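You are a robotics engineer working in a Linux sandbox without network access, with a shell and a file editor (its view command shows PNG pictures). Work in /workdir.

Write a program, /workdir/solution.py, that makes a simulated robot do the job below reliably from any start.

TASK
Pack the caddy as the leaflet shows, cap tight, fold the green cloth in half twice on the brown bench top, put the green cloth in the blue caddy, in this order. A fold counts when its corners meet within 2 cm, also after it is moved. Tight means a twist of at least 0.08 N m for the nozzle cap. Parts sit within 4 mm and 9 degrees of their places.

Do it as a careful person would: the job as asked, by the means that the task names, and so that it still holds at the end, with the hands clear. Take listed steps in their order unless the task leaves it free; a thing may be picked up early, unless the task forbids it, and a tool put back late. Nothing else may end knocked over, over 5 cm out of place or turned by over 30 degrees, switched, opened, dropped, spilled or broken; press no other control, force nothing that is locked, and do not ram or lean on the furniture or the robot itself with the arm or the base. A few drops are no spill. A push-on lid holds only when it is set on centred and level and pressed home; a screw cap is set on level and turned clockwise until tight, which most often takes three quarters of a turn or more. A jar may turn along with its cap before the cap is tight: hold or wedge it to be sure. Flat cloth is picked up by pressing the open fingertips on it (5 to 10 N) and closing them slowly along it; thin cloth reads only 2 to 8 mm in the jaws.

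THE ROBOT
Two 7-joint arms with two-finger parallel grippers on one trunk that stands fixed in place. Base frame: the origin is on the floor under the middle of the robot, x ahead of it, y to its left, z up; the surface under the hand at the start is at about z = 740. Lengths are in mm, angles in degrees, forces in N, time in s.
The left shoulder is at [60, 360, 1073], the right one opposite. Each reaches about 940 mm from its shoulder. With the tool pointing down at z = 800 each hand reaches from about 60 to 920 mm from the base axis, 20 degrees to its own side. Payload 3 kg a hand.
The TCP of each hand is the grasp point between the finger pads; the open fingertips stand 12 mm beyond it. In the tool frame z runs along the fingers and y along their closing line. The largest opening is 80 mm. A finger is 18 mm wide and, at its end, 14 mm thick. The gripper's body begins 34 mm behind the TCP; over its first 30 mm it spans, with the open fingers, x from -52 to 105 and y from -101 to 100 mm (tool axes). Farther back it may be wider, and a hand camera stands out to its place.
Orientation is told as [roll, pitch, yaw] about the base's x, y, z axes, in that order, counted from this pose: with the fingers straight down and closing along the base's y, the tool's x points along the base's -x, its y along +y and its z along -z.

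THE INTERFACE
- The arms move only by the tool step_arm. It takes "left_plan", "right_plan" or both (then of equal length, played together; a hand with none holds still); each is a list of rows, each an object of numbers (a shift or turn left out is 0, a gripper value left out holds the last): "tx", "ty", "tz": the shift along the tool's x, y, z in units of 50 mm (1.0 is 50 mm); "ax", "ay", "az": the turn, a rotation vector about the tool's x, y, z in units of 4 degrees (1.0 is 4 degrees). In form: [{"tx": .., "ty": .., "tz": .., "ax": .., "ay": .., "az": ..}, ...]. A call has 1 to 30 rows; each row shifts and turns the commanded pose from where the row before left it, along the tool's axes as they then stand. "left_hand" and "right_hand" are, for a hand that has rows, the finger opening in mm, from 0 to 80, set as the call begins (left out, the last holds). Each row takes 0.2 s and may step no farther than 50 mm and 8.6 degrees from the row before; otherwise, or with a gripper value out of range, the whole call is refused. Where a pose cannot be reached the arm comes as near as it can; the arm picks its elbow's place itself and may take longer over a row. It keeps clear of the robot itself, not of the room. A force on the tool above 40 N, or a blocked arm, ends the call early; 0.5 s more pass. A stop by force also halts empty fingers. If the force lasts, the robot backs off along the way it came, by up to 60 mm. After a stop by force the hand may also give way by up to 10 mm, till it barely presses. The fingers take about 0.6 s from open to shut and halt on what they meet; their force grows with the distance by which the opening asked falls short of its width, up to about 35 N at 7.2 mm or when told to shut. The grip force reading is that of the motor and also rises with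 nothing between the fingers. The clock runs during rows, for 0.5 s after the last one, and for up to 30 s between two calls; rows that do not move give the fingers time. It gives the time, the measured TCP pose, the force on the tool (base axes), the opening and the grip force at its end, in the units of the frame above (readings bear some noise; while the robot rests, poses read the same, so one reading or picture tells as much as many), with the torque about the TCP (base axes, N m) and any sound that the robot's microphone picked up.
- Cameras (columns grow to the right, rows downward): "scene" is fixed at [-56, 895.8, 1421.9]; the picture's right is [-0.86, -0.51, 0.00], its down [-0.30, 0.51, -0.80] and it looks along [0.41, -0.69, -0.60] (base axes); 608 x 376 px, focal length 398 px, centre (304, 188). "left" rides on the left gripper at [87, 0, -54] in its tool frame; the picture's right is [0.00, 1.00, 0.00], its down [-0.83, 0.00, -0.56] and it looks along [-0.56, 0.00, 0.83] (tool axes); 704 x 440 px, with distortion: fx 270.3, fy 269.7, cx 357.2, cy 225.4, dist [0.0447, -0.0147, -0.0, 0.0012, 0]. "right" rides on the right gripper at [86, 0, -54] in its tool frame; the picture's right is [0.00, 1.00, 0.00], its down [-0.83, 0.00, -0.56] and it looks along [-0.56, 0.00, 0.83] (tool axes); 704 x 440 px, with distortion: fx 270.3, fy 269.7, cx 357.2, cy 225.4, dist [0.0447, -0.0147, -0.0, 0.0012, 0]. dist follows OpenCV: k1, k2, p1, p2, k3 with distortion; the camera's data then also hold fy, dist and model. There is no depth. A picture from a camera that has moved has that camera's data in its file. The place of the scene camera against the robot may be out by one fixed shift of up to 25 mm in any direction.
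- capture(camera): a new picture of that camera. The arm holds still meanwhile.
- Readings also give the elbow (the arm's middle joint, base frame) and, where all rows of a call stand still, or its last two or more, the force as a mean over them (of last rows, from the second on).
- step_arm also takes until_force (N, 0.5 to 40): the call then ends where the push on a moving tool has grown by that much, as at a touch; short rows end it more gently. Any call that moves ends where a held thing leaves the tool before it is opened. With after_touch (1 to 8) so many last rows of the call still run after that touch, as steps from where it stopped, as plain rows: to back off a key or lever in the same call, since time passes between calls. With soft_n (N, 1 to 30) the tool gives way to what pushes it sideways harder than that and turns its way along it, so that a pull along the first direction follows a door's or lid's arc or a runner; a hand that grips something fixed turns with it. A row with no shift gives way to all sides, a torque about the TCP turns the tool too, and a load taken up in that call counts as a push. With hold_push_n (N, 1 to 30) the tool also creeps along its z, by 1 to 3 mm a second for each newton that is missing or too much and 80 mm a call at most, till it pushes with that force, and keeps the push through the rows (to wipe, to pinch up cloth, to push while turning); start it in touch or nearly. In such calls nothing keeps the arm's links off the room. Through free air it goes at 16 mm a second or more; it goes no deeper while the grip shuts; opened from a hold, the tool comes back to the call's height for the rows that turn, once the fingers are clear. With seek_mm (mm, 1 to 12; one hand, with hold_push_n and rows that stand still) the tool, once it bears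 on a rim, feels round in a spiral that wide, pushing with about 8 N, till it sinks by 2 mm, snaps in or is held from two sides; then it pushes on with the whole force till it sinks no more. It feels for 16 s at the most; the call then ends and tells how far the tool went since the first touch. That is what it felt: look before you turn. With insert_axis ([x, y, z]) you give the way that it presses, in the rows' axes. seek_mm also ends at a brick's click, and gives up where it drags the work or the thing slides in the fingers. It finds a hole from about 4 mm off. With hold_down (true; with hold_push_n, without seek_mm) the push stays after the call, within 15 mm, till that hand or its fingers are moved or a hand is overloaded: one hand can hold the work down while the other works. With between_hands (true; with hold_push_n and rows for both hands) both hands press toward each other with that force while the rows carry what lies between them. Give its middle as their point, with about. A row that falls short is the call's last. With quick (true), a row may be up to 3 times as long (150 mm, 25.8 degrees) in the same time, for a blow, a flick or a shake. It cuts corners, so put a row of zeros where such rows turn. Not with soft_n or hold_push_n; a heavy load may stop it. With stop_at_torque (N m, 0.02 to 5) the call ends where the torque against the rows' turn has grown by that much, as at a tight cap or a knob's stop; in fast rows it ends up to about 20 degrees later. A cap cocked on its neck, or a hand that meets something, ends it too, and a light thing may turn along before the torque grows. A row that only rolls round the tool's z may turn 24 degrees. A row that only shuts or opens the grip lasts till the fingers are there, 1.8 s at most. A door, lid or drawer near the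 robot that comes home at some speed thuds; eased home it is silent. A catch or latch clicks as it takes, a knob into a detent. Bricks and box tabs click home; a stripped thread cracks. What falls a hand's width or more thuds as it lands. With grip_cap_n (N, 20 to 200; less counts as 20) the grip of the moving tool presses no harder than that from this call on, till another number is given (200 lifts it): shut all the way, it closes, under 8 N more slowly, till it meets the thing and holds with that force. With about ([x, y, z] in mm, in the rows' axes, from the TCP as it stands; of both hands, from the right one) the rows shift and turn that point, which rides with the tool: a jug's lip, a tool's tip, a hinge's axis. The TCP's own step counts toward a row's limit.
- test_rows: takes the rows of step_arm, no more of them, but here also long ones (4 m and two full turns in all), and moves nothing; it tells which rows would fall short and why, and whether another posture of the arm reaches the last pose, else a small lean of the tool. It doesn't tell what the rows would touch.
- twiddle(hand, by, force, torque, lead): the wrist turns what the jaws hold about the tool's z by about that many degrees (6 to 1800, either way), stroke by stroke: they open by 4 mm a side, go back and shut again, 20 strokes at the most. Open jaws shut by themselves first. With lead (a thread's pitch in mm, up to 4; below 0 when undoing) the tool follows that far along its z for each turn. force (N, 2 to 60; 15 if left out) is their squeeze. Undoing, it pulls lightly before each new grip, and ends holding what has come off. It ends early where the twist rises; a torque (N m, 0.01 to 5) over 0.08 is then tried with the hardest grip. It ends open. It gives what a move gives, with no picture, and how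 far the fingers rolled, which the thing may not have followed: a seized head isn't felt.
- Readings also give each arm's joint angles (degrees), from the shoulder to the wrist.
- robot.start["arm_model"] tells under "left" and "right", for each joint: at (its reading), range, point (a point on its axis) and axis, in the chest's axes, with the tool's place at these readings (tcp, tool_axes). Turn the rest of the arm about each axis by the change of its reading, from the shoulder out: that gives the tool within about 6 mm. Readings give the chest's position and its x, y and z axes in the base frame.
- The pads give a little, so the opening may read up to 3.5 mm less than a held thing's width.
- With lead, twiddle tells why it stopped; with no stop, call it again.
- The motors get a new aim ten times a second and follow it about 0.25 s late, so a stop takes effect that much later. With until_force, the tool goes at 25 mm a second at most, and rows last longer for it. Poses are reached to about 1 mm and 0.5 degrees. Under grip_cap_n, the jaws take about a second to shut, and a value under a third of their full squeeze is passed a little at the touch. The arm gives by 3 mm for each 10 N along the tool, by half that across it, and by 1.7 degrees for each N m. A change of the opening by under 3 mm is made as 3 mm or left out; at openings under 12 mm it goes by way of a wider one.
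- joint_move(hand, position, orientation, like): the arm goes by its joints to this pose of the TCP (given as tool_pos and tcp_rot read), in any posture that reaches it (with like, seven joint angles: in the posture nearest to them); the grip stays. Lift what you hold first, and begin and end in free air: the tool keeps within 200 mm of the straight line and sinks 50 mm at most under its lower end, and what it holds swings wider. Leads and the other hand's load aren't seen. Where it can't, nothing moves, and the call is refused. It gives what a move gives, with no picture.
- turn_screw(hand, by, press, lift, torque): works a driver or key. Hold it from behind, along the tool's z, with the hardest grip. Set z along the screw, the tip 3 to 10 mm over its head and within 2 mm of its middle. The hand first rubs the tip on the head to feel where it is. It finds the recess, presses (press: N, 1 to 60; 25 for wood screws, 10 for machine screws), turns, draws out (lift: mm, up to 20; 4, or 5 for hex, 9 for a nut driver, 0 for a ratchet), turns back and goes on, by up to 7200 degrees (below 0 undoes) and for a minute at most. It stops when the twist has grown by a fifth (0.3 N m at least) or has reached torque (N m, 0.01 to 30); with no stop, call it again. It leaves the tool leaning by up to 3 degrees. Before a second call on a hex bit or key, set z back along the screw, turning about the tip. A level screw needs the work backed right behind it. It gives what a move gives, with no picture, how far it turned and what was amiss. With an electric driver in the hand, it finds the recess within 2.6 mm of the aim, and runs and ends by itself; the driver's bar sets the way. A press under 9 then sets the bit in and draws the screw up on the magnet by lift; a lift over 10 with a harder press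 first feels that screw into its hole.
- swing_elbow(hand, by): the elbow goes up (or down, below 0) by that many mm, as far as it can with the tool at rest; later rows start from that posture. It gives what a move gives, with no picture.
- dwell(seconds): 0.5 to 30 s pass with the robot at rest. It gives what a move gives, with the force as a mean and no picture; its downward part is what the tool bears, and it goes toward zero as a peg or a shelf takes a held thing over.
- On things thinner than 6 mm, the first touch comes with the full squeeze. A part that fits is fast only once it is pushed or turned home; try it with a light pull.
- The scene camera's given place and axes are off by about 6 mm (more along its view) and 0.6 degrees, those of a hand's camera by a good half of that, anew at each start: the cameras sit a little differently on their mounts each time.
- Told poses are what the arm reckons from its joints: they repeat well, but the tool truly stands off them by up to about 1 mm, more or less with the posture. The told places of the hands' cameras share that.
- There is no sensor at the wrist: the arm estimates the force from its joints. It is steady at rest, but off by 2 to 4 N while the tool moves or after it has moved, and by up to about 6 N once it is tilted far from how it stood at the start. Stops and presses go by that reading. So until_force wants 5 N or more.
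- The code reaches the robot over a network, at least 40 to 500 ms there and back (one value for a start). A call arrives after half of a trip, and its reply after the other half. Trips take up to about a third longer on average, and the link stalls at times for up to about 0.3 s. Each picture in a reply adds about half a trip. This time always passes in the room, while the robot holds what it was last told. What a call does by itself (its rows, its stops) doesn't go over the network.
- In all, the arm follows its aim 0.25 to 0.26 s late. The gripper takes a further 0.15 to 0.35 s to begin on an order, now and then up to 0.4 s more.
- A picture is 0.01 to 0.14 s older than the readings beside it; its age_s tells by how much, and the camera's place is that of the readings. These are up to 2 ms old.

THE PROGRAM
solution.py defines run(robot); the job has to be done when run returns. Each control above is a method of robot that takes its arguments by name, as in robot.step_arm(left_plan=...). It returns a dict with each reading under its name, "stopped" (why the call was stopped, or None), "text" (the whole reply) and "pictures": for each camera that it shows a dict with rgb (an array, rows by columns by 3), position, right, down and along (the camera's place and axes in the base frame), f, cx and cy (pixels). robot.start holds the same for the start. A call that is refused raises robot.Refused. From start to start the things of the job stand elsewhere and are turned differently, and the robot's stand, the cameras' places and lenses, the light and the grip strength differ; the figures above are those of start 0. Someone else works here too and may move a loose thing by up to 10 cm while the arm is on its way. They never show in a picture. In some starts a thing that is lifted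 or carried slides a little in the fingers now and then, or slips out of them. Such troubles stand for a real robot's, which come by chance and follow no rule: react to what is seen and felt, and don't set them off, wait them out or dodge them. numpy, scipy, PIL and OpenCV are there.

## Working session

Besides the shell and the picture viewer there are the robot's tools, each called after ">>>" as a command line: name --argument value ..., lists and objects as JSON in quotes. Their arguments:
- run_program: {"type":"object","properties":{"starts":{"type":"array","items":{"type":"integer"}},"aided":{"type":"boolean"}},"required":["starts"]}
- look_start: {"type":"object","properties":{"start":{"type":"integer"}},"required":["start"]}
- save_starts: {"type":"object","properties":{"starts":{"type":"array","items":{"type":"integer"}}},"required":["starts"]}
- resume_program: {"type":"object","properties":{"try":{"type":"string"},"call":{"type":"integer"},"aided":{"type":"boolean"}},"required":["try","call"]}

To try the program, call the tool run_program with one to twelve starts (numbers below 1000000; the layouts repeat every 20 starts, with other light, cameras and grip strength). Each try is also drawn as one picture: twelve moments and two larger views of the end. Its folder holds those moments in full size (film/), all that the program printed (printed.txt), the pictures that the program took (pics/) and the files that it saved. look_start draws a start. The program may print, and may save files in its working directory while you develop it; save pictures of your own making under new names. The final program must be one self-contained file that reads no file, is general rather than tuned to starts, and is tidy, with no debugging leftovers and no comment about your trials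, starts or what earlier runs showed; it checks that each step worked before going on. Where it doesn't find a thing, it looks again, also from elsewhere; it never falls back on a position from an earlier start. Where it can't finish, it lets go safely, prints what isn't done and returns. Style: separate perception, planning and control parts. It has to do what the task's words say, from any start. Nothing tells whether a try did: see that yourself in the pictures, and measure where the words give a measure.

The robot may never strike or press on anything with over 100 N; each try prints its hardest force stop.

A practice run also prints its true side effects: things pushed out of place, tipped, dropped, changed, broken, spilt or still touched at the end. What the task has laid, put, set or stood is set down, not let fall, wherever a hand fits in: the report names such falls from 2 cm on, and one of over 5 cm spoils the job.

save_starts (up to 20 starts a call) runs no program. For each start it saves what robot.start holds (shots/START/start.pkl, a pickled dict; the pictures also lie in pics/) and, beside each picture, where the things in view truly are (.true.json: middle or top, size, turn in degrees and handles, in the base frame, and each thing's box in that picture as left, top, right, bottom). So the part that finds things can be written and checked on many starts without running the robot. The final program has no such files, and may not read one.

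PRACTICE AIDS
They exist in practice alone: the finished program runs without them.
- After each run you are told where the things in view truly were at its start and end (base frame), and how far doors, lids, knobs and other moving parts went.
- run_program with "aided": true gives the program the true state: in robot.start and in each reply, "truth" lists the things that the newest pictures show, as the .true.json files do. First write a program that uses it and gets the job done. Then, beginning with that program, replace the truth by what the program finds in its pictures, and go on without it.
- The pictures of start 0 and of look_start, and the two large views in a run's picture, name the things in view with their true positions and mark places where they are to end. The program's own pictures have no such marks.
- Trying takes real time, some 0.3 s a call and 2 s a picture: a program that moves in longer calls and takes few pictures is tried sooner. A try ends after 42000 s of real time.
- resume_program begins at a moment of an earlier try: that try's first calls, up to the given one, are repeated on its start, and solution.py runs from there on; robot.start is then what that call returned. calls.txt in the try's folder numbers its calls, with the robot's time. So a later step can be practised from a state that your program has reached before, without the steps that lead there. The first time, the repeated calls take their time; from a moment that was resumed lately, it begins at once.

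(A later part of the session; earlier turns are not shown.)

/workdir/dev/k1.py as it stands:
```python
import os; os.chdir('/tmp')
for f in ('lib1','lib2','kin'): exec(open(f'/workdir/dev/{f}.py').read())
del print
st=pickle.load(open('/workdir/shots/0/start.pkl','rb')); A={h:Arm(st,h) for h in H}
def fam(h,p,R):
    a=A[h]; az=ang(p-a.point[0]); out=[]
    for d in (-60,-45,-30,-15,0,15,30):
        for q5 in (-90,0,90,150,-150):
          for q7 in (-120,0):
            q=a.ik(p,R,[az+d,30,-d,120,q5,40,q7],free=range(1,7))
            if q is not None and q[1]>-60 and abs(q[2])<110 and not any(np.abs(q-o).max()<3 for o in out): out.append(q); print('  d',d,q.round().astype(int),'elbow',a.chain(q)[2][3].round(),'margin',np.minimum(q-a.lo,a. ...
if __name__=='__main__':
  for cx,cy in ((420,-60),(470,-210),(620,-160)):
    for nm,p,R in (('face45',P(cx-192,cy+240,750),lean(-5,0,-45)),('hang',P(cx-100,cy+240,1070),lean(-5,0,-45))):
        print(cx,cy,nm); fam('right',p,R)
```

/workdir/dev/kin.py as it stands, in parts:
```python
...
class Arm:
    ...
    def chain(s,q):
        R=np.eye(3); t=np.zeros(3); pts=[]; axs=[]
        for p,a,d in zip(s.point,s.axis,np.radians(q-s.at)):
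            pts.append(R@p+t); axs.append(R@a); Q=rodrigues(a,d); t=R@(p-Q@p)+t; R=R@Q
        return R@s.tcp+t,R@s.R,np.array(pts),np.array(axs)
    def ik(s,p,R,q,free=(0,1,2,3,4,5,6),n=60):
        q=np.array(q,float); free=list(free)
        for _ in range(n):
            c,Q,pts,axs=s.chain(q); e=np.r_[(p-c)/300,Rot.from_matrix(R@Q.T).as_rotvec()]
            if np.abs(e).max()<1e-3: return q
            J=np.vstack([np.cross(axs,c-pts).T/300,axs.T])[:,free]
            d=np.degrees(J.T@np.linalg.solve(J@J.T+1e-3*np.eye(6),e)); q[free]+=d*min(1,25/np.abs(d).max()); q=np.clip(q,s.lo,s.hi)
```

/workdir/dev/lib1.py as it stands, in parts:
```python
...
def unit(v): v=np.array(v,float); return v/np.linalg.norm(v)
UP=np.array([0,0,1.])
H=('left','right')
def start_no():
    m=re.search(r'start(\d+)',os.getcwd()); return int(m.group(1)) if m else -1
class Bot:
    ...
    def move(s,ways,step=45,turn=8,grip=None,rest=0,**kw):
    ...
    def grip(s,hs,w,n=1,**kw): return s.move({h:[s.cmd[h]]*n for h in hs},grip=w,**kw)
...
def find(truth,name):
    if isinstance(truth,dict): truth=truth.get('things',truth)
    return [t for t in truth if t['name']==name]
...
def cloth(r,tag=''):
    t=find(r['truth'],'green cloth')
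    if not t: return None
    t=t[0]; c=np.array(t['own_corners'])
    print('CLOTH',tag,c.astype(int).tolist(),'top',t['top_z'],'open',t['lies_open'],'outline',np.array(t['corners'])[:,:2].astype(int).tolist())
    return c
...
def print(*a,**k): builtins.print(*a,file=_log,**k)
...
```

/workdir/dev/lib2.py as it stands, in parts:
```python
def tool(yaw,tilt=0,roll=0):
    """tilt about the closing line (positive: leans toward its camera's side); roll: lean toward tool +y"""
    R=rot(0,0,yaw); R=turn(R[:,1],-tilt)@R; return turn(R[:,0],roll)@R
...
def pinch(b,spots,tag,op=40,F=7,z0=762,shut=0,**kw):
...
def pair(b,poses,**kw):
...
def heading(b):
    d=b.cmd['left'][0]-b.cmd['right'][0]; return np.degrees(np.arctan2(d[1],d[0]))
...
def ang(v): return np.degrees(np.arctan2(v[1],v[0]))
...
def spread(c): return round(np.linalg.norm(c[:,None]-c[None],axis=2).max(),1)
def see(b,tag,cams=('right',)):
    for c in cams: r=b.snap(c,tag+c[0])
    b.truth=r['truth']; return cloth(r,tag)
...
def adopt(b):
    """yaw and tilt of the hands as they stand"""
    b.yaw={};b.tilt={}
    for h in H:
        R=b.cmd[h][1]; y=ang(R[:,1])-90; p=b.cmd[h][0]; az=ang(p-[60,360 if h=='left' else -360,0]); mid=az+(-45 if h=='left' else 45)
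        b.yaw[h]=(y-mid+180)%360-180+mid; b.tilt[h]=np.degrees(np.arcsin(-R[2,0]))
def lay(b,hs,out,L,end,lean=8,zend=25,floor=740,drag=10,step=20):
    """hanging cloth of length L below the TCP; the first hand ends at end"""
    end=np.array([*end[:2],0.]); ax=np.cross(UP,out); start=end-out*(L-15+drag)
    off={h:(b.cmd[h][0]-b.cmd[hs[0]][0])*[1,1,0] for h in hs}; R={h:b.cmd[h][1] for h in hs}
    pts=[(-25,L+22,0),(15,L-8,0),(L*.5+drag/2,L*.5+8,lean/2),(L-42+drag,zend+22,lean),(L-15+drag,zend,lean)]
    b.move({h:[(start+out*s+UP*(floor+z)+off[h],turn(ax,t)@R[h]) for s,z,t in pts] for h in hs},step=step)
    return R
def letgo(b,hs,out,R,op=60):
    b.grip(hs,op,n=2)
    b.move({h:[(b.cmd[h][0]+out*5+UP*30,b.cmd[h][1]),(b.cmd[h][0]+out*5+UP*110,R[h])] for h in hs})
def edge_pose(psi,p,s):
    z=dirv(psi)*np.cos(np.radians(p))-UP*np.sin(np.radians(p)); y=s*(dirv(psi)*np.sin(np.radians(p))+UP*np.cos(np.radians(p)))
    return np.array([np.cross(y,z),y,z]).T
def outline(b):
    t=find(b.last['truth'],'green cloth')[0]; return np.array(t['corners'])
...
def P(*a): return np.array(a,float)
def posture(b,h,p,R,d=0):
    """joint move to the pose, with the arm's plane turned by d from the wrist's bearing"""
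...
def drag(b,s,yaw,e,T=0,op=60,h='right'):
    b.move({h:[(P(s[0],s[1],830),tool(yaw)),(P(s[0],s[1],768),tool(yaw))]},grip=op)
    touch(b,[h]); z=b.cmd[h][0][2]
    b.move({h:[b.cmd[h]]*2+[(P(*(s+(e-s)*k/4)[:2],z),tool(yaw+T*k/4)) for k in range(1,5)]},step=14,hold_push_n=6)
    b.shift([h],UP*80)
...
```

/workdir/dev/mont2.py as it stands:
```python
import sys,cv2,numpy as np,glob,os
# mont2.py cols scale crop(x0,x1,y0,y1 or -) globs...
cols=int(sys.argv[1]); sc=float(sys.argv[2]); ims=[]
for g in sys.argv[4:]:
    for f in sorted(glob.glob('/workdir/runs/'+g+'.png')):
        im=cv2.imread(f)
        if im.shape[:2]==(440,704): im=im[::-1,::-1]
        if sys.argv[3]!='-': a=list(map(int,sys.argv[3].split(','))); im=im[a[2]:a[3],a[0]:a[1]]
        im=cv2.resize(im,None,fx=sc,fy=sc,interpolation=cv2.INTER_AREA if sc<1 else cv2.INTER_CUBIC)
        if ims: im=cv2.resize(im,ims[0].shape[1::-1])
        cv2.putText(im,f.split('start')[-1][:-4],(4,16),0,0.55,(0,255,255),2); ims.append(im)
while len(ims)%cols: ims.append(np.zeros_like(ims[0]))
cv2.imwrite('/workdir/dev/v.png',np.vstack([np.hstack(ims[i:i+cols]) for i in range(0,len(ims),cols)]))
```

>>> run_program --starts '[5,25,35,0]' --aided true

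```text
start 5: the program ran to its end; ended at 57 s after 24 calls; force stops 0; side effects: wk cloth is still touched; picture: runs/023_start5/film.png
truly, at the start (base frame, mm): square bottle middle [686.0, -365.0, 795.0], turned -167.0 degrees; round brush middle [553.0, -370.0, 808.0], turned -90.0 degrees; flat pencil middle [507.0, -370.0, 806.0], turned -90.0 degrees; clamp pad middle [735.0, -253.0, 770.0], turned 56.0 degrees; clamp pad middle [360.0, -320.0, 770.0], turned -119.0 degrees; nozzle cap middle [609.0, -365.0, 755.0], turned -21.0 degrees; green cloth middle [602.0, 249.0, 741.0], its own corners [[359.0, 354.0, 741.0], [446.0, 45.0, 741.0], [835.0, 148.0, 741.0], [748.0, 458.0, 741.0]], 100% lying open; brown bench top top [695.0, 35.0, 740.0], turned -90.0 degrees; blue caddy top [520.0, -125.0, 746.0], turned -90.0 degrees; blue caddy middle [520.0, -160.0, 761.0], turned -90.0 degrees; green rib middle [471.0, -472.0, 761.0], turned -90.0 degrees; black rib middle [466.0, -509.0, 761.0], turned -90.0 degrees; red rib middle [477.0, -546.0, 761.0], turned -90.0 degrees; blue rib middle [469.0, -583.0, 761.0], turned -90.0 degrees; tip block middle [663.0, -490.0, 760.0], turned -90.0 degrees; white rib middle [464.0, -620.0, 761.0], turned -90.0 degrees
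truly, at the end (base frame, mm): square bottle middle [686.0, -365.0, 795.0], turned -167.0 degrees; round brush middle [553.0, -370.0, 808.0], turned -90.0 degrees; flat pencil middle [507.0, -370.0, 806.0], turned -90.0 degrees; clamp pad middle [735.0, -253.0, 770.0], turned 56.0 degrees; clamp pad middle [360.0, -320.0, 770.0], turned -119.0 degrees; nozzle cap middle [609.0, -365.0, 755.0], turned -21.0 degrees; green cloth middle [480.0, 167.0, 741.0], its own corners [[635.0, 52.0, 741.0], [324.0, 90.0, 729.0], [316.0, 92.0, 725.0], [624.0, 51.0, 744.0]], 53% lying open; brown bench top top [695.0, 35.0, 740.0], turned -90.0 degrees; blue caddy top [520.0, -125.0, 746.0], turned -90.0 degrees; blue caddy middle [520.0, -160.0, 761.0], turned -90.0 degrees; iron weight middle [455.0, 575.0, 770.0], turned -90.0 degrees; locating dowel middle [411.0, 670.0, 765.0], turned -90.0 degrees; upright c-clamp middle [670.0, 548.0, 793.0], turned -90.0 degrees; clamp screw middle [687.0, 548.0, 831.0], turned -90.0 degrees; locating dowel middle [411.0, 715.0, 765.0], turned -90.0 degrees

start 25: the program ran to its end; ended at 117 s after 64 calls; force stops 0; side effects: none; picture: runs/023_start25/film.png
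truly, at the start (base frame, mm): square bottle middle [686.0, -365.0, 795.0], turned -167.0 degrees; round brush middle [553.0, -370.0, 808.0], turned -90.0 degrees; flat pencil middle [507.0, -370.0, 806.0], turned -90.0 degrees; clamp pad middle [735.0, -254.0, 770.0], turned 56.0 degrees; clamp pad middle [360.0, -321.0, 770.0], turned -119.0 degrees; nozzle cap middle [609.0, -365.0, 755.0], turned -21.0 degrees; green cloth middle [602.0, 249.0, 741.0], its own corners [[360.0, 354.0, 741.0], [446.0, 44.0, 741.0], [835.0, 148.0, 741.0], [748.0, 458.0, 741.0]], 100% lying open; brown bench top top [695.0, 35.0, 740.0], turned -90.0 degrees; blue caddy top [520.0, -125.0, 746.0], turned -90.0 degrees; blue caddy middle [520.0, -160.0, 761.0], turned -90.0 degrees; green rib middle [471.0, -472.0, 761.0], turned -90.0 degrees; black rib middle [466.0, -509.0, 761.0], turned -90.0 degrees; tip block middle [662.0, -491.0, 760.0], turned -90.0 degrees; red rib middle [476.0, -546.0, 761.0], turned -90.0 degrees; blue rib middle [469.0, -583.0, 761.0], turned -90.0 degrees; root block middle [678.0, -565.0, 757.0], turned -90.0 degrees
truly, at the end (base frame, mm): square bottle middle [686.0, -365.0, 795.0], turned -167.0 degrees; round brush middle [553.0, -370.0, 808.0], turned -90.0 degrees; flat pencil middle [507.0, -370.0, 806.0], turned -90.0 degrees; clamp pad middle [735.0, -254.0, 770.0], turned 56.0 degrees; clamp pad middle [360.0, -321.0, 770.0], turned -119.0 degrees; nozzle cap middle [609.0, -365.0, 755.0], turned -21.0 degrees; green cloth middle [588.0, -119.0, 763.0], its own corners [[578.0, -76.0, 762.0], [607.0, -46.0, 767.0], [581.0, -38.0, 764.0], [588.0, -56.0, 773.0]], 18% lying open; brown bench top top [695.0, 35.0, 740.0], turned -90.0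 degrees; blue caddy top [515.0, -131.0, 746.0], turned -89.0 degrees; blue caddy middle [516.0, -166.0, 761.0], turned -89.0 degrees; iron weight middle [455.0, 575.0, 770.0], turned -90.0 degrees; clamp screw middle [687.0, 548.0, 831.0], turned -90.0 degrees; locating dowel middle [411.0, 670.0, 765.0], turned -90.0 degrees; upright c-clamp middle [671.0, 623.0, 793.0], turned -90.0 degrees; leaflet middle [913.0, -180.0, 873.0], turned -94.0 degrees; long door block middle [411.0, 815.0, 746.0], turned -90.0 degrees

start 35: the program ran to its end; ended at 77 s after 34 calls; force stops 0; side effects: wk caddy is still touched; wk cloth is still touched; picture: runs/023_start35/film.png
truly, at the start (base frame, mm): square bottle middle [729.0, -273.0, 795.0], turned 113.0 degrees; round brush middle [603.0, -270.0, 808.0], turned -90.0 degrees; flat pencil middle [557.0, -270.0, 806.0], turned -90.0 degrees; clamp pad middle [422.0, -254.0, 770.0], turned -122.0 degrees; clamp pad middle [461.0, -320.0, 770.0], turned -52.0 degrees; nozzle cap middle [793.0, -132.0, 755.0], turned 25.0 degrees; green cloth middle [622.0, 318.0, 741.0], its own corners [[439.0, 509.0, 741.0], [398.0, 190.0, 741.0], [797.0, 135.0, 741.0], [838.0, 454.0, 741.0]], 100% lying open; brown bench top top [745.0, 135.0, 740.0], turned -90.0 degrees; blue caddy top [570.0, -25.0, 746.0], turned -90.0 degrees; green rib middle [521.0, -372.0, 761.0], turned -90.0 degrees; blue caddy middle [570.0, -60.0, 761.0], turned -90.0 degrees; tip block middle [713.0, -390.0, 760.0], turned -90.0 degrees; black rib middle [516.0, -409.0, 761.0], turned -90.0 degrees; red rib middle [527.0, -446.0, 761.0], turned -90.0 degrees; root block middle [728.0, -465.0, 757.0], turned -90.0 degrees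; blue rib middle [519.0, -483.0, 761.0], turned -90.0 degrees
truly, at the end (base frame, mm): square bottle middle [729.0, -273.0, 795.0], turned 113.0 degrees; round brush middle [603.0, -270.0, 808.0], turned -90.0 degrees; flat pencil middle [557.0, -270.0, 806.0], turned -90.0 degrees; clamp pad middle [421.0, -254.0, 770.0], turned -122.0 degrees; clamp pad middle [461.0, -320.0, 770.0], turned -52.0 degrees; nozzle cap middle [793.0, -132.0, 755.0], turned 25.0 degrees; green cloth middle [540.0, 240.0, 750.0], its own corners [[440.0, 133.0, 741.0], [500.0, 169.0, 775.0], [487.0, 169.0, 782.0], [486.0, 134.0, 741.0]], 28% lying open; brown bench top top [745.0, 135.0, 740.0], turned -90.0 degrees; blue caddy top [554.0, -48.0, 746.0], turned -86.0 degrees; blue caddy middle [556.0, -83.0, 761.0], turned -86.0 degrees; iron weight middle [505.0, 675.0, 770.0], turned -90.0 degrees; upright c-clamp middle [720.0, 648.0, 793.0], turned -90.0 degrees; upright c-clamp middle [720.0, 723.0, 793.0], turned -90.0 degrees; locating dowel middle [461.0, 770.0, 765.0], turned -90.0 degrees

start 0: the program ran to its end; ended at 59 s after 23 calls; force stops 0; side effects: none; picture: runs/023_start0/film.png
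truly, at the start (base frame, mm): square bottle middle [741.0, -323.0, 795.0], turned -169.0 degrees; round brush middle [453.0, -270.0, 808.0], turned -90.0 degrees; flat pencil middle [407.0, -270.0, 806.0], turned -90.0 degrees; clamp pad middle [301.0, -324.0, 770.0], turned -11.0 degrees; clamp pad middle [604.0, -280.0, 770.0], turned -74.0 degrees; nozzle cap middle [601.0, -163.0, 755.0], turned -84.0 degrees; green cloth middle [484.0, 323.0, 741.0], its own corners [[299.0, 512.0, 741.0], [262.0, 192.0, 741.0], [662.0, 142.0, 741.0], [698.0, 462.0, 741.0]], 100% lying open; brown bench top top [595.0, 135.0, 740.0], turned -90.0 degrees; blue caddy top [420.0, -25.0, 746.0], turned -90.0 degrees; tip block middle [563.0, -390.0, 760.0], turned -90.0 degrees; root block middle [578.0, -465.0, 757.0], turned -90.0 degrees; green rib middle [371.0, -372.0, 761.0], turned -90.0 degrees; blue caddy middle [420.0, -60.0, 761.0], turned -90.0 degrees; leaflet middle [793.0, -24.0, 873.0], turned -90.0 degrees; black rib middle [366.0, -409.0, 761.0], turned -90.0 degrees; hinge bracket middle [548.0, -520.0, 754.0], turned -90.0 degrees
truly, at the end (base frame, mm): square bottle middle [741.0, -323.0, 795.0], turned -169.0 degrees; green cloth middle [384.0, 260.0, 742.0], its own corners [[532.0, 132.0, 741.0], [220.0, 196.0, 732.0], [212.0, 197.0, 729.0], [508.0, 134.0, 742.0]], 52% lying open; brown bench top top [595.0, 135.0, 740.0], turned -90.0 degrees; blue caddy top [420.0, -25.0, 746.0], turned -90.0 degrees; blue caddy middle [420.0, -60.0, 761.0], turned -90.0 degrees; iron weight middle [355.0, 675.0, 770.0], turned -90.0 degrees; star knob middle [455.0, 680.0, 750.0], turned -90.0 degrees; locating dowel middle [311.0, 770.0, 765.0], turned -90.0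 degrees; upright c-clamp middle [570.0, 648.0, 793.0], turned -90.0 degrees; star knob middle [455.0, 755.0, 750.0], turned -90.0 degrees; clamp screw middle [587.0, 648.0, 831.0], turned -90.0 degrees; locating dowel middle [311.0, 815.0, 765.0], turned -90.0 degrees
```

```bash
cd /workdir; for d in runs/023*; do echo == $d; grep -E "PINCH|FOLD|CLAMP|GRAB|TXT|^K|^E|STOP|CLOTH|FINAL|spread" $d/log.txt | grep -v "as much as" | sed 's/top .*outline.*//' | cut -c1-250; done; python3 dev/mont2.py 4 0.65 - '023_start25/[a-g][0-9]*'
```

```text
== runs/023_start0
CLOTH  [[299, 512, 741], [262, 192, 741], [662, 142, 741], [698, 462, 741]] 
PINCH a0 [2.8, 2.8]
ST hang [[672, 86, 789], [350, 84, 787], [343, 81, 788], [663, 77, 791]] spread 329.0 w [2.8, 2.8]
CLOTH a2 [[672, 136, 741], [350, 132, 741], [343, 131, 742], [649, 133, 742]] 
FOLD1 [ 7.  1. -1.] [23.  3. -1.]
CLOTH a3 [[532, 132, 741], [220, 196, 732], [212, 197, 729], [508, 134, 742]] 
K [-29.    6.5 730.5] -11.798391131661472
E [ 31.  195.5  16.5]
CLOTH b0 [[532, 132, 741], [220, 196, 732], [212, 197, 729], [508, 134, 742]] 
GRAB 0.0
CLOTH b1 [[532, 132, 741], [220, 196, 732], [212, 197, 729], [508, 134, 742]] 
== runs/023_start25
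CLOTH  [[360, 354, 741], [446, 44, 741], [835, 148, 741], [748, 458, 741]] 
PINCH a0 [2.2, 2.9]
ST hang [[688, -18, 787], [368, -25, 786], [361, -29, 786], [676, -24, 789]] spread 327.2 w [2.9, 2.3]
CLOTH a2 [[688, 42, 741], [385, 54, 741], [358, 33, 741], [680, 37, 742]] 
FOLD1 [27. 21.  0.] [ 8.  5. -1.]
CLOTH a3 [[631, 78, 741], [342, 94, 720], [325, 81, 707], [622, 72, 742]] 
K [-11.5  -2.5 713.5] -2.4428778545899914
E [ -8.5 192.5  -4.5]
CLOTH b0 [[631, 78, 741], [342, 94, 720], [324, 81, 707], [622, 72, 742]] 
GRAB 2.0
CLOTH b1 [[628, 78, 741], [343, 100, 718], [325, 93, 702], [616, 72, 742]] 
CLOTH c0 [[629, 78, 741], [343, 100, 718], [324, 93, 702], [616, 72, 742]] 
CLAMP 3.0
CLOTH c1 [[628, 78, 741], [335, 124, 741], [323, 121, 746], [615, 70, 742]] 
CLOTH d0 [[348, 62, 803], [336, 123, 1071], [323, 121, 1076], [349, 58, 817]] 
CLOTH d1 [[426, 65, 741], [547, 123, 881], [534, 120, 886], [456, 59, 741]] 
K2 [ 61. -53. 741.]
CLOTH d2 [[426, 65, 741], [460, 93, 759], [448, 92, 764], [457, 59, 741]] 
CLOTH d3 [[426, 64, 741], [452, 84, 743], [435, 75, 743], [458, 57, 741]] 
FOLD2 32.9 [[-17.0, -6.0], [9.0, 14.0], [-8.0, 5.0], [15.0, -13.0]]
CLOTH e0 [[318, 41, 695], [325, 63, 719], [313, 60, 700], [325, 29, 723]] 
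spread 40.4
CLOTH f0 [[319, 41, 694], [326, 63, 719], [314, 60, 700], [325, 29, 723]] 
CLAMP 5.5
CLOTH f1 [[331, 96, 729], [329, 86, 742], [299, 75, 728], [328, 73, 756]] 
spread 40.4
CLOTH g0 [[397, -226, 1007], [396, -222, 1025], [358, -205, 1021], [395, -221, 1044]] 
CLOTH g1 [[594, -68, 750], [595, -61, 764], [562, -40, 754], [594, -60, 782]] 
CLOTH g2 [[578, -76, 762], [607, -46, 767], [581, -38, 764], [588, -56, 773]] 
FINAL 42.0 [[58.0, 49.0, 762.0], [87.0, 79.0, 767.0], [61.0, 87.0, 764.0], [68.0, 69.0, 773.0]]
== runs/023_start35
CLOTH  [[439, 509, 741], [398, 190, 741], [797, 135, 741], [838, 454, 741]] 
PINCH a0 [3.2, 2.9]
ST hang [[736, 82, 787], [415, 85, 785], [408, 79, 785], [727, 74, 789]] spread 328.0 w [2.9, 2.9]
CLOTH a2 [[737, 140, 741], [415, 136, 741], [408, 133, 743], [729, 137, 742]] 
FOLD1 [ 7.  3. -2.] [ 8.  3. -1.]
CLOTH a3 [[685, 152, 741], [372, 191, 731], [365, 189, 729], [677, 150, 742]] 
K [-26.5   0.  730. ] -7.113733210112426
E [ 12.5 197.   14. ]
CLOTH b0 [[685, 152, 741], [372, 191, 731], [365, 189, 729], [677, 150, 742]] 
GRAB 1.8
CLOTH b1 [[678, 159, 741], [371, 202, 720], [365, 200, 715], [670, 157, 742]] 
CLOTH c0 [[678, 159, 741], [371, 202, 720], [365, 200, 715], [670, 157, 742]] 
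CLAMP 2.9
CLOTH c1 [[678, 159, 741], [371, 223, 743], [358, 219, 750], [669, 156, 742]] 
CLOTH d0 [[378, 135, 806], [369, 222, 1075], [356, 218, 1082], [383, 137, 820]] 
CLOTH d1 [[459, 133, 741], [579, 222, 885], [566, 217, 892], [504, 140, 741]] 
K2 [ 56.5 -80.5 741. ]
   STOP stopped in row 12 (left hand): the held thing left the tool; the commanded pose is now the measured one
== runs/023_start5
CLOTH  [[359, 354, 741], [446, 45, 741], [835, 148, 741], [748, 458, 741]] 
PINCH a0 [3.5, 2.4]
ST hang [[688, -18, 790], [367, -22, 788], [361, -24, 788], [672, -21, 791]] spread 327.1 w [2.4, 2.8]
CLOTH a2 [[688, 39, 741], [367, 32, 741], [358, 31, 742], [678, 37, 744]] 
FOLD1 [ 9.  1. -1.] [10.  2. -3.]
CLOTH a3 [[635, 52, 741], [323, 90, 730], [316, 92, 726], [624, 51, 744]] 
K [-25.5   1.  728. ] -7.261461686155553
E [ 12.5 198.   10. ]
CLOTH b0 [[635, 52, 741], [324, 90, 730], [316, 92, 725], [624, 51, 744]] 
GRAB 0.0
CLOTH b1 [[635, 52, 741], [324, 90, 729], [316, 92, 725], [624, 51, 744]] 
```

View /workdir/dev/v.png

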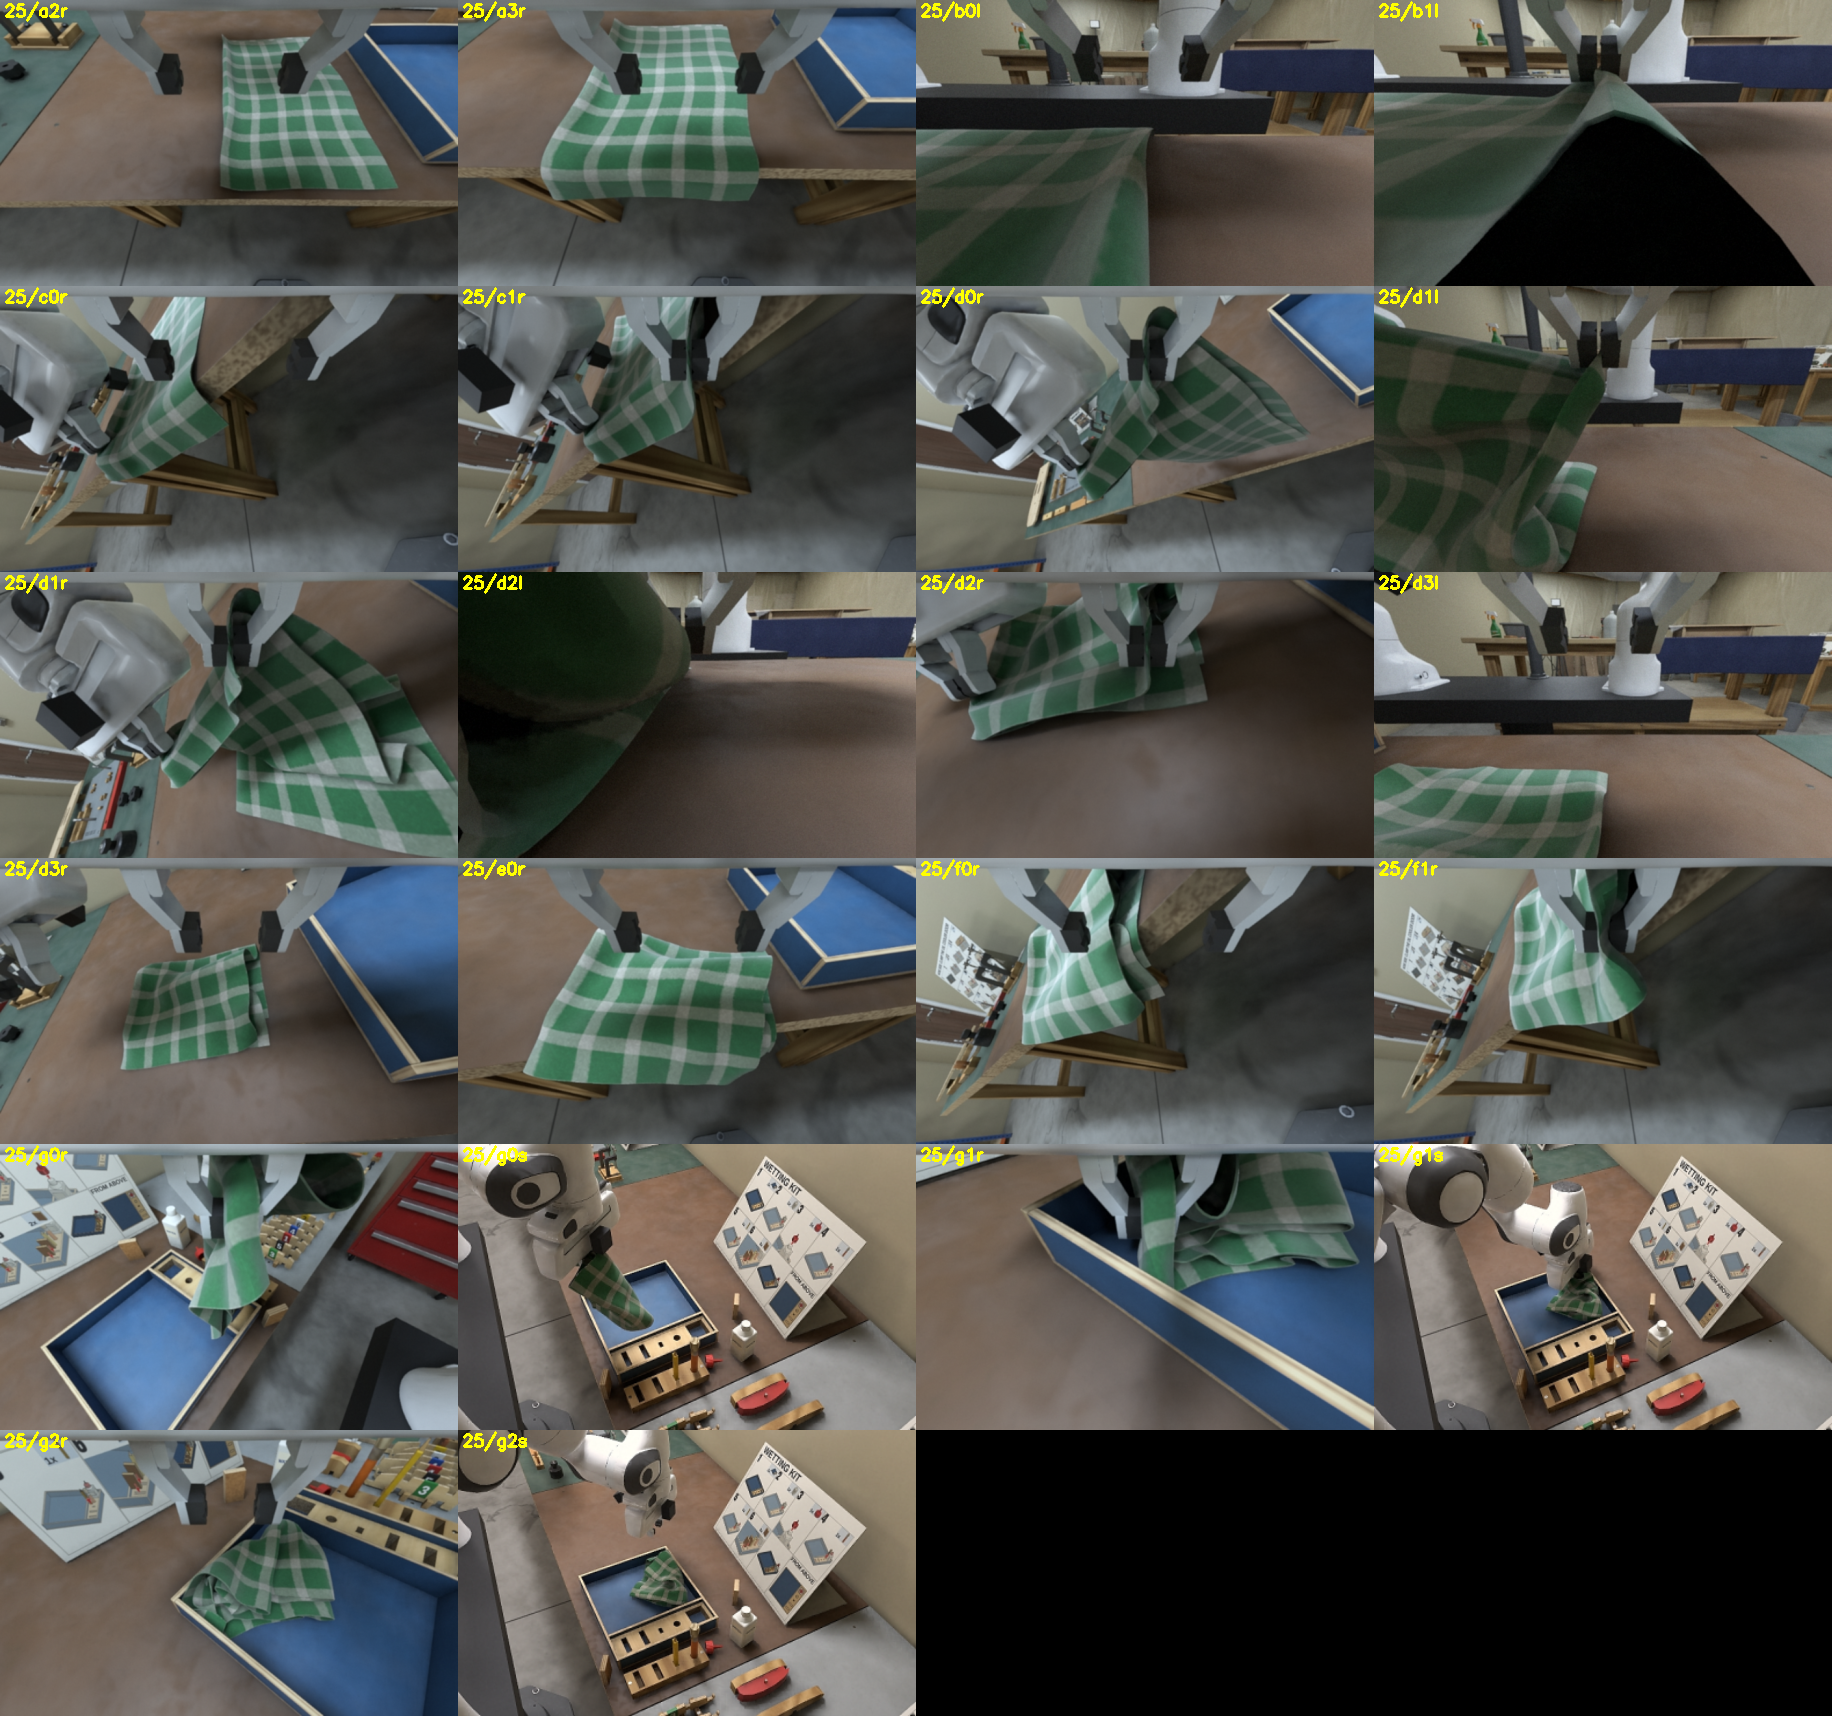

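```bash
cd /workdir
cat > dev/k2.py <<'E'
exec(open('/workdir/dev/k1.py').read().split("if __name__")[0])
def segd(p,a,b):
    t=np.clip((p-a)@(b-a)/((b-a)@(b-a)),0,1); return np.linalg.norm(p-a-t*(b-a))
a=A['left']
rng=np.random.default_rng(0)
for x in (229,279):
  for y in (280,340,400,460,520):
    for s in (-1,1):
        p=P(x,y,748); R=edge_pose(-85,45,s); sols=[]
        for k in range(60):
            q0=rng.uniform(a.lo,a.hi); q0[3]=150; q0[1]=rng.uniform(0,70)
            q=a.ik(p,R,q0)
            if q is None: continue
            c,Q,pts,axs=a.chain(q); m=np.minimum(q-a.lo,a.hi-q).min()
            col=min(segd(v,P(60,360,740),P(60,360,1073)) for v in (pts[4],pts[6],(pts[4]*2+pts[3])/3))
            if pts[3][2]>1000: sols.append((min(m*3,col-170),m,col,q,pts[3]))
        sols.sort(key=lambda t:-t[0])
        print(x,y,s,[(round(t[1]),round(t[2]),t[3].round().astype(int).tolist(),t[4].round().astype(int).tolist()) for t in sols[:1]])
E
python3 dev/k2.py
```

```text
229 280 -1 [(0, 163, [-80, 58, 30, 154, -164, -9, 114], [155, 654, 1180])]
229 280 1 [(1, 163, [-91, 61, 60, 173, 75, -13, 77], [124, 657, 1192])]
229 340 -1 [(3, 170, [7, 20, -23, 171, 88, 52, -104], [243, 372, 1343])]
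229 340 1 [(3, 170, [45, 35, -53, 171, 97, 73, 77], [262, 249, 1304])]
229 400 -1 [(8, 197, [40, 47, -60, 166, 88, 83, -107], [304, 248, 1259])]
229 400 1 [(8, 197, [43, 51, -61, 166, 90, 87, 73], [307, 229, 1243])]
229 460 -1 [(15, 236, [40, 73, -66, 159, 90, 107, -112], [346, 215, 1132])]
229 460 1 [(15, 236, [42, 76, -66, 159, 91, 110, 68], [345, 207, 1118])]
229 520 -1 [(23, 276, [28, 76, -67, 150, 83, 107, -116], [372, 278, 1120])]
229 520 1 [(18, 260, [-49, 22, -7, 156, 40, 49, 90], [179, 512, 1336])]
279 280 -1 [(8, 213, [121, -31, -131, 166, 92, 21, -101], [221, 508, 1316])]
279 280 1 [(20, 213, [99, -63, -123, 153, 132, -13, 21], [176, 647, 1178])]
279 340 -1 [(8, 215, [19, 22, -31, 166, 89, 56, -97], [250, 341, 1338])]
279 340 1 [(10, 219, [-70, 52, 21, 145, -145, -23, -83], [191, 626, 1209])]
279 400 -1 [(13, 235, [47, 53, -62, 161, 92, 90, -101], [301, 209, 1233])]
279 400 1 [(13, 235, [45, 50, -61, 161, 91, 87, 79], [300, 222, 1246])]
279 460 -1 [(19, 263, [35, 57, -63, 155, 85, 93, -105], [336, 255, 1213])]
279 460 1 [(20, 260, [43, 72, -67, 154, 91, 108, 75], [339, 203, 1138])]
279 520 -1 [(27, 296, [22, 56, -62, 147, 76, 90, -106], [350, 322, 1217])]
279 520 1 [(27, 296, [27, 65, -65, 147, 81, 98, 72], [362, 292, 1177])]
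```

```bash
cd /workdir; cat > dev/e20.py <<'E'
SG={'right':1,'left':-1}
def slerp(R,Q,t): return R@Rot.from_rotvec(Rot.from_matrix(R.T@Q).as_rotvec()*t).as_matrix()
def flat(v): return np.array(v,float)*[1,1,0]
def unroll(c,edge):
    c=np.array(c,float); 
    if c[2]<738: c[0]=edge-np.hypot(edge-c[0],741-c[2])
    return flat(c)
def to_edge(b,get,edge,yl,tag,over=28):
    for k in range(4):
        r,l=get(); W=np.linalg.norm(l-r); T=(90-ang(l-r)+180)%360-180; m=(r+l)/2
        print('EDGE',tag,r-[edge,0,0],l-[edge,yl,0],round(T,1))
        if max(abs(r[0]-edge+over),abs(l[0]-edge+over))<5 and abs(l[1]-yl)<25: return
        if k==3: return
        if abs(l[1]-yl)<20 and abs(T)<10: yl=l[1]
        inw=np.cross(unit(l-r),UP); ins=over+22; s=m+inw*ins; e=P(edge-over+ins,yl-W/2,0)
        if k==0: posture(b,'right',P(s[0],s[1],860),tool(-T),-15)
        drag(b,s,-T,e,T,op=76); see(b,tag+str(k))
def clamp2(b,r,l,edge,tag,z=747,deep=15):
    y={'right':r[1],'left':l[1]}; R={h:edge_pose(87*SG[h],45,SG[h]) for h in H}; x=edge-16
    for h in H: posture(b,h,P(max(x,330),y[h]-SG[h]*70,850),R[h],-15 if h=='right' else 0)
    b.move({h:[(P(x,y[h]-SG[h]*55,808),R[h]),(P(x,y[h]-SG[h]*50,z-4),R[h])] for h in H},grip=72)
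    see(b,tag+'0',H)
    b.move({h:[(P(x,y[h]+SG[h]*deep,z-4),R[h]),(P(x,y[h]+SG[h]*deep,z),R[h])] for h in H},step=20); b.grip(H,0,n=4)
    print('CLAMP',[b.last[h+'_grip_width'] for h in H]); see(b,tag+'1',H)
    return R
def fold(b,R,far,tag,back=23):
    p0={h:b.cmd[h][0] for h in H}; u=unit(far['left']-far['right']); inw=np.cross(u,UP); th=ang(u)-90
    p1={h:far[h]+u*SG[h]*15-inw*back+UP*764 for h in H}; D=np.linalg.norm(flat(p1['left']+p1['right']-p0['left']-p0['right']))/2
    R1={h:tool(-90*SG[h]+th,-45) for h in H}
    prof=[(.07,.09,0),(.2,.22,.3),(.35,.35,.7),(.52,.42,1),(.7,.3,1),(.9,.09,1),(1,0,1)]
    b.move({h:[(p0[h]+(p1[h]-p0[h])*s+UP*D*z,slerp(R[h],R1[h],k)) for s,z,k in prof[:4]] for h in H},step=20)
    see(b,tag+'0')
    b.move({h:[(p0[h]+(p1[h]-p0[h])*s+UP*D*z,slerp(R[h],R1[h],k)) for s,z,k in prof[4:]] for h in H},step=20,rest=1)
    see(b,tag+'1',H); b.grip(H,50,n=2)
    b.move({h:[(b.cmd[h][0]-R1[h][:,2]*45,R1[h]),(b.cmd[h][0]-R1[h][:,2]*60+UP*80-inw*40,R1[h])] for h in H})
    return see(b,tag+'2',H)
def run(robot):
    b=Bot(robot); adopt(b); n=start_no()//20; b.arm={h:Arm(robot.start,h) for h in H}
    A,B,C,D=cloth(robot.start)
    cad=[t for t in find(robot.start['truth'],'blue caddy') if 'top' in t][0]['top']; cx,cy=cad[0],cad[1]-35; edge=cx-175
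    ymin=445-(edge-245)*1.2
    own=lambda: np.array(find(b.last['truth'],'green cloth')[0]['own_corners'])
    park=lambda: posture(b,'left',P(480,560,1000),tool(0))
    if n%2==0:
        o=(A+B+C+D)/4; u=unit(A+D-B-C); th=ang(u); hw=np.linalg.norm(A+D-B-C)/4; S=20
        pinch(b,{'right':(o-u*(hw-S),th),'left':(o+u*(hw-S),th)},'a0',50,8)
        xa=min(edge+170,540); yk=cy+200; p=b.cmd['right'][0]; a=heading(b); L=202
        pair(b,[([p[0],p[1],740+L+25],a),([xa+215,yk+20,740+L+25],90)],step=30,rest=2)
        out=P(-1,0,0); R=lay(b,H[::-1],out,L,[xa+10,yk+20]); letgo(b,H,out,R)
        A,B,C,D=see(b,'a2')
    else:
        park(); to_edge(b,lambda:[unroll(c,edge) for c in own()[[1,0]]],edge,max(A[1],ymin,cy+500),'p')
        A,B,C,D=own(); R=clamp2(b,B,A,edge,'q'); A,B,C,D=own()
        A,B,C,D=fold(b,R,{'right':flat(C),'left':flat(D)},'r')
    print('FOLD1',B-C,A-D); park()
    def ends():
        A,B,C,D=own(); K=unroll((B+C)/2,edge); ol=outline(b); u=unit(flat(A+D)/2-K); g=K+np.cross(UP,u)*198
        E=ol[np.argmin(np.linalg.norm(flat(ol)-g,axis=1))]; E=unroll(E,edge) if np.linalg.norm(flat(E)-g)<30 else g
        return K,E
    to_edge(b,ends,edge,max(ymin,cy+420),'b')
    A,B,C,D=own(); R=clamp2(b,*ends(),edge,'c'); A,B,C,D=own(); K2=flat(A+D)/2; ol=outline(b); E2=flat(ol[np.argmax(ol[:,0]+ol[:,1])]); print('far',K2,E2)
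    c=fold(b,R,{'right':K2,'left':K2+unit(E2-K2)*198},'d'); print('FOLD2',spread(c),(c-c.mean(0))[:,:2].round().tolist())
    park(); st={'u':P(-1,0,0)}
    def side():
        K=unroll(own().mean(0),edge); ol=outline(b); g=K+st['u']*158; N=ol[np.argmin(np.linalg.norm(flat(ol)-g,axis=1))]; st['u']=P(0,1,0)
        return K,unroll(N,edge)
    to_edge(b,side,edge,max(ymin,cy+350),'e'); print('spread',spread(own()))
    R=clamp2(b,*side(),edge,'f'); print('spread',spread(own()))
    p={h:b.cmd[h][0] for h in H}; W=p['left'][1]-p['right'][1]; L=192
    R1={'right':tool(-90,-45),'left':tool(90,-45)}; R2={'right':tool(-90,-12),'left':tool(90,-45)}
    b.move({h:[(p[h]+[20,0,28],R[h]),(p[h]+[70,0,90],slerp(R[h],R1[h],.5)),(p[h]+[150,0,L+65],R1[h])] for h in H},step=25)
    yr=cy+42-W/2
    way=lambda pts:{h:[(P(cx+x,yr+W*(h=='left'),z),R2[h] if k else R1[h]) for x,z,k in pts] for h in H}
    b.move(way([(110,782+L+25,0)]),step=25,rest=2); see(b,'g0',['scene','right'])
    b.move(way([(115,746+L+15,0),(85,746+L-10,0),(10,860,1),(-55,800,1),(-78,778,1)]),step=20,rest=1)
    see(b,'g1',['scene','right']); b.grip(H,40,n=2); b.move({h:[(b.cmd[h][0]-R2[h][:,2]*40,R2[h]),(b.cmd[h][0]-R2[h][:,2]*40+UP*100,R2[h])] for h in H})
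    c=see(b,'g2',['scene','right']); print('FINAL',spread(c),(c-[cx,cy+35,0]).tolist())
E
cat dev/lib1.py dev/kin.py dev/lib2.py dev/e20.py > solution.py
```

```text
(no output)
```

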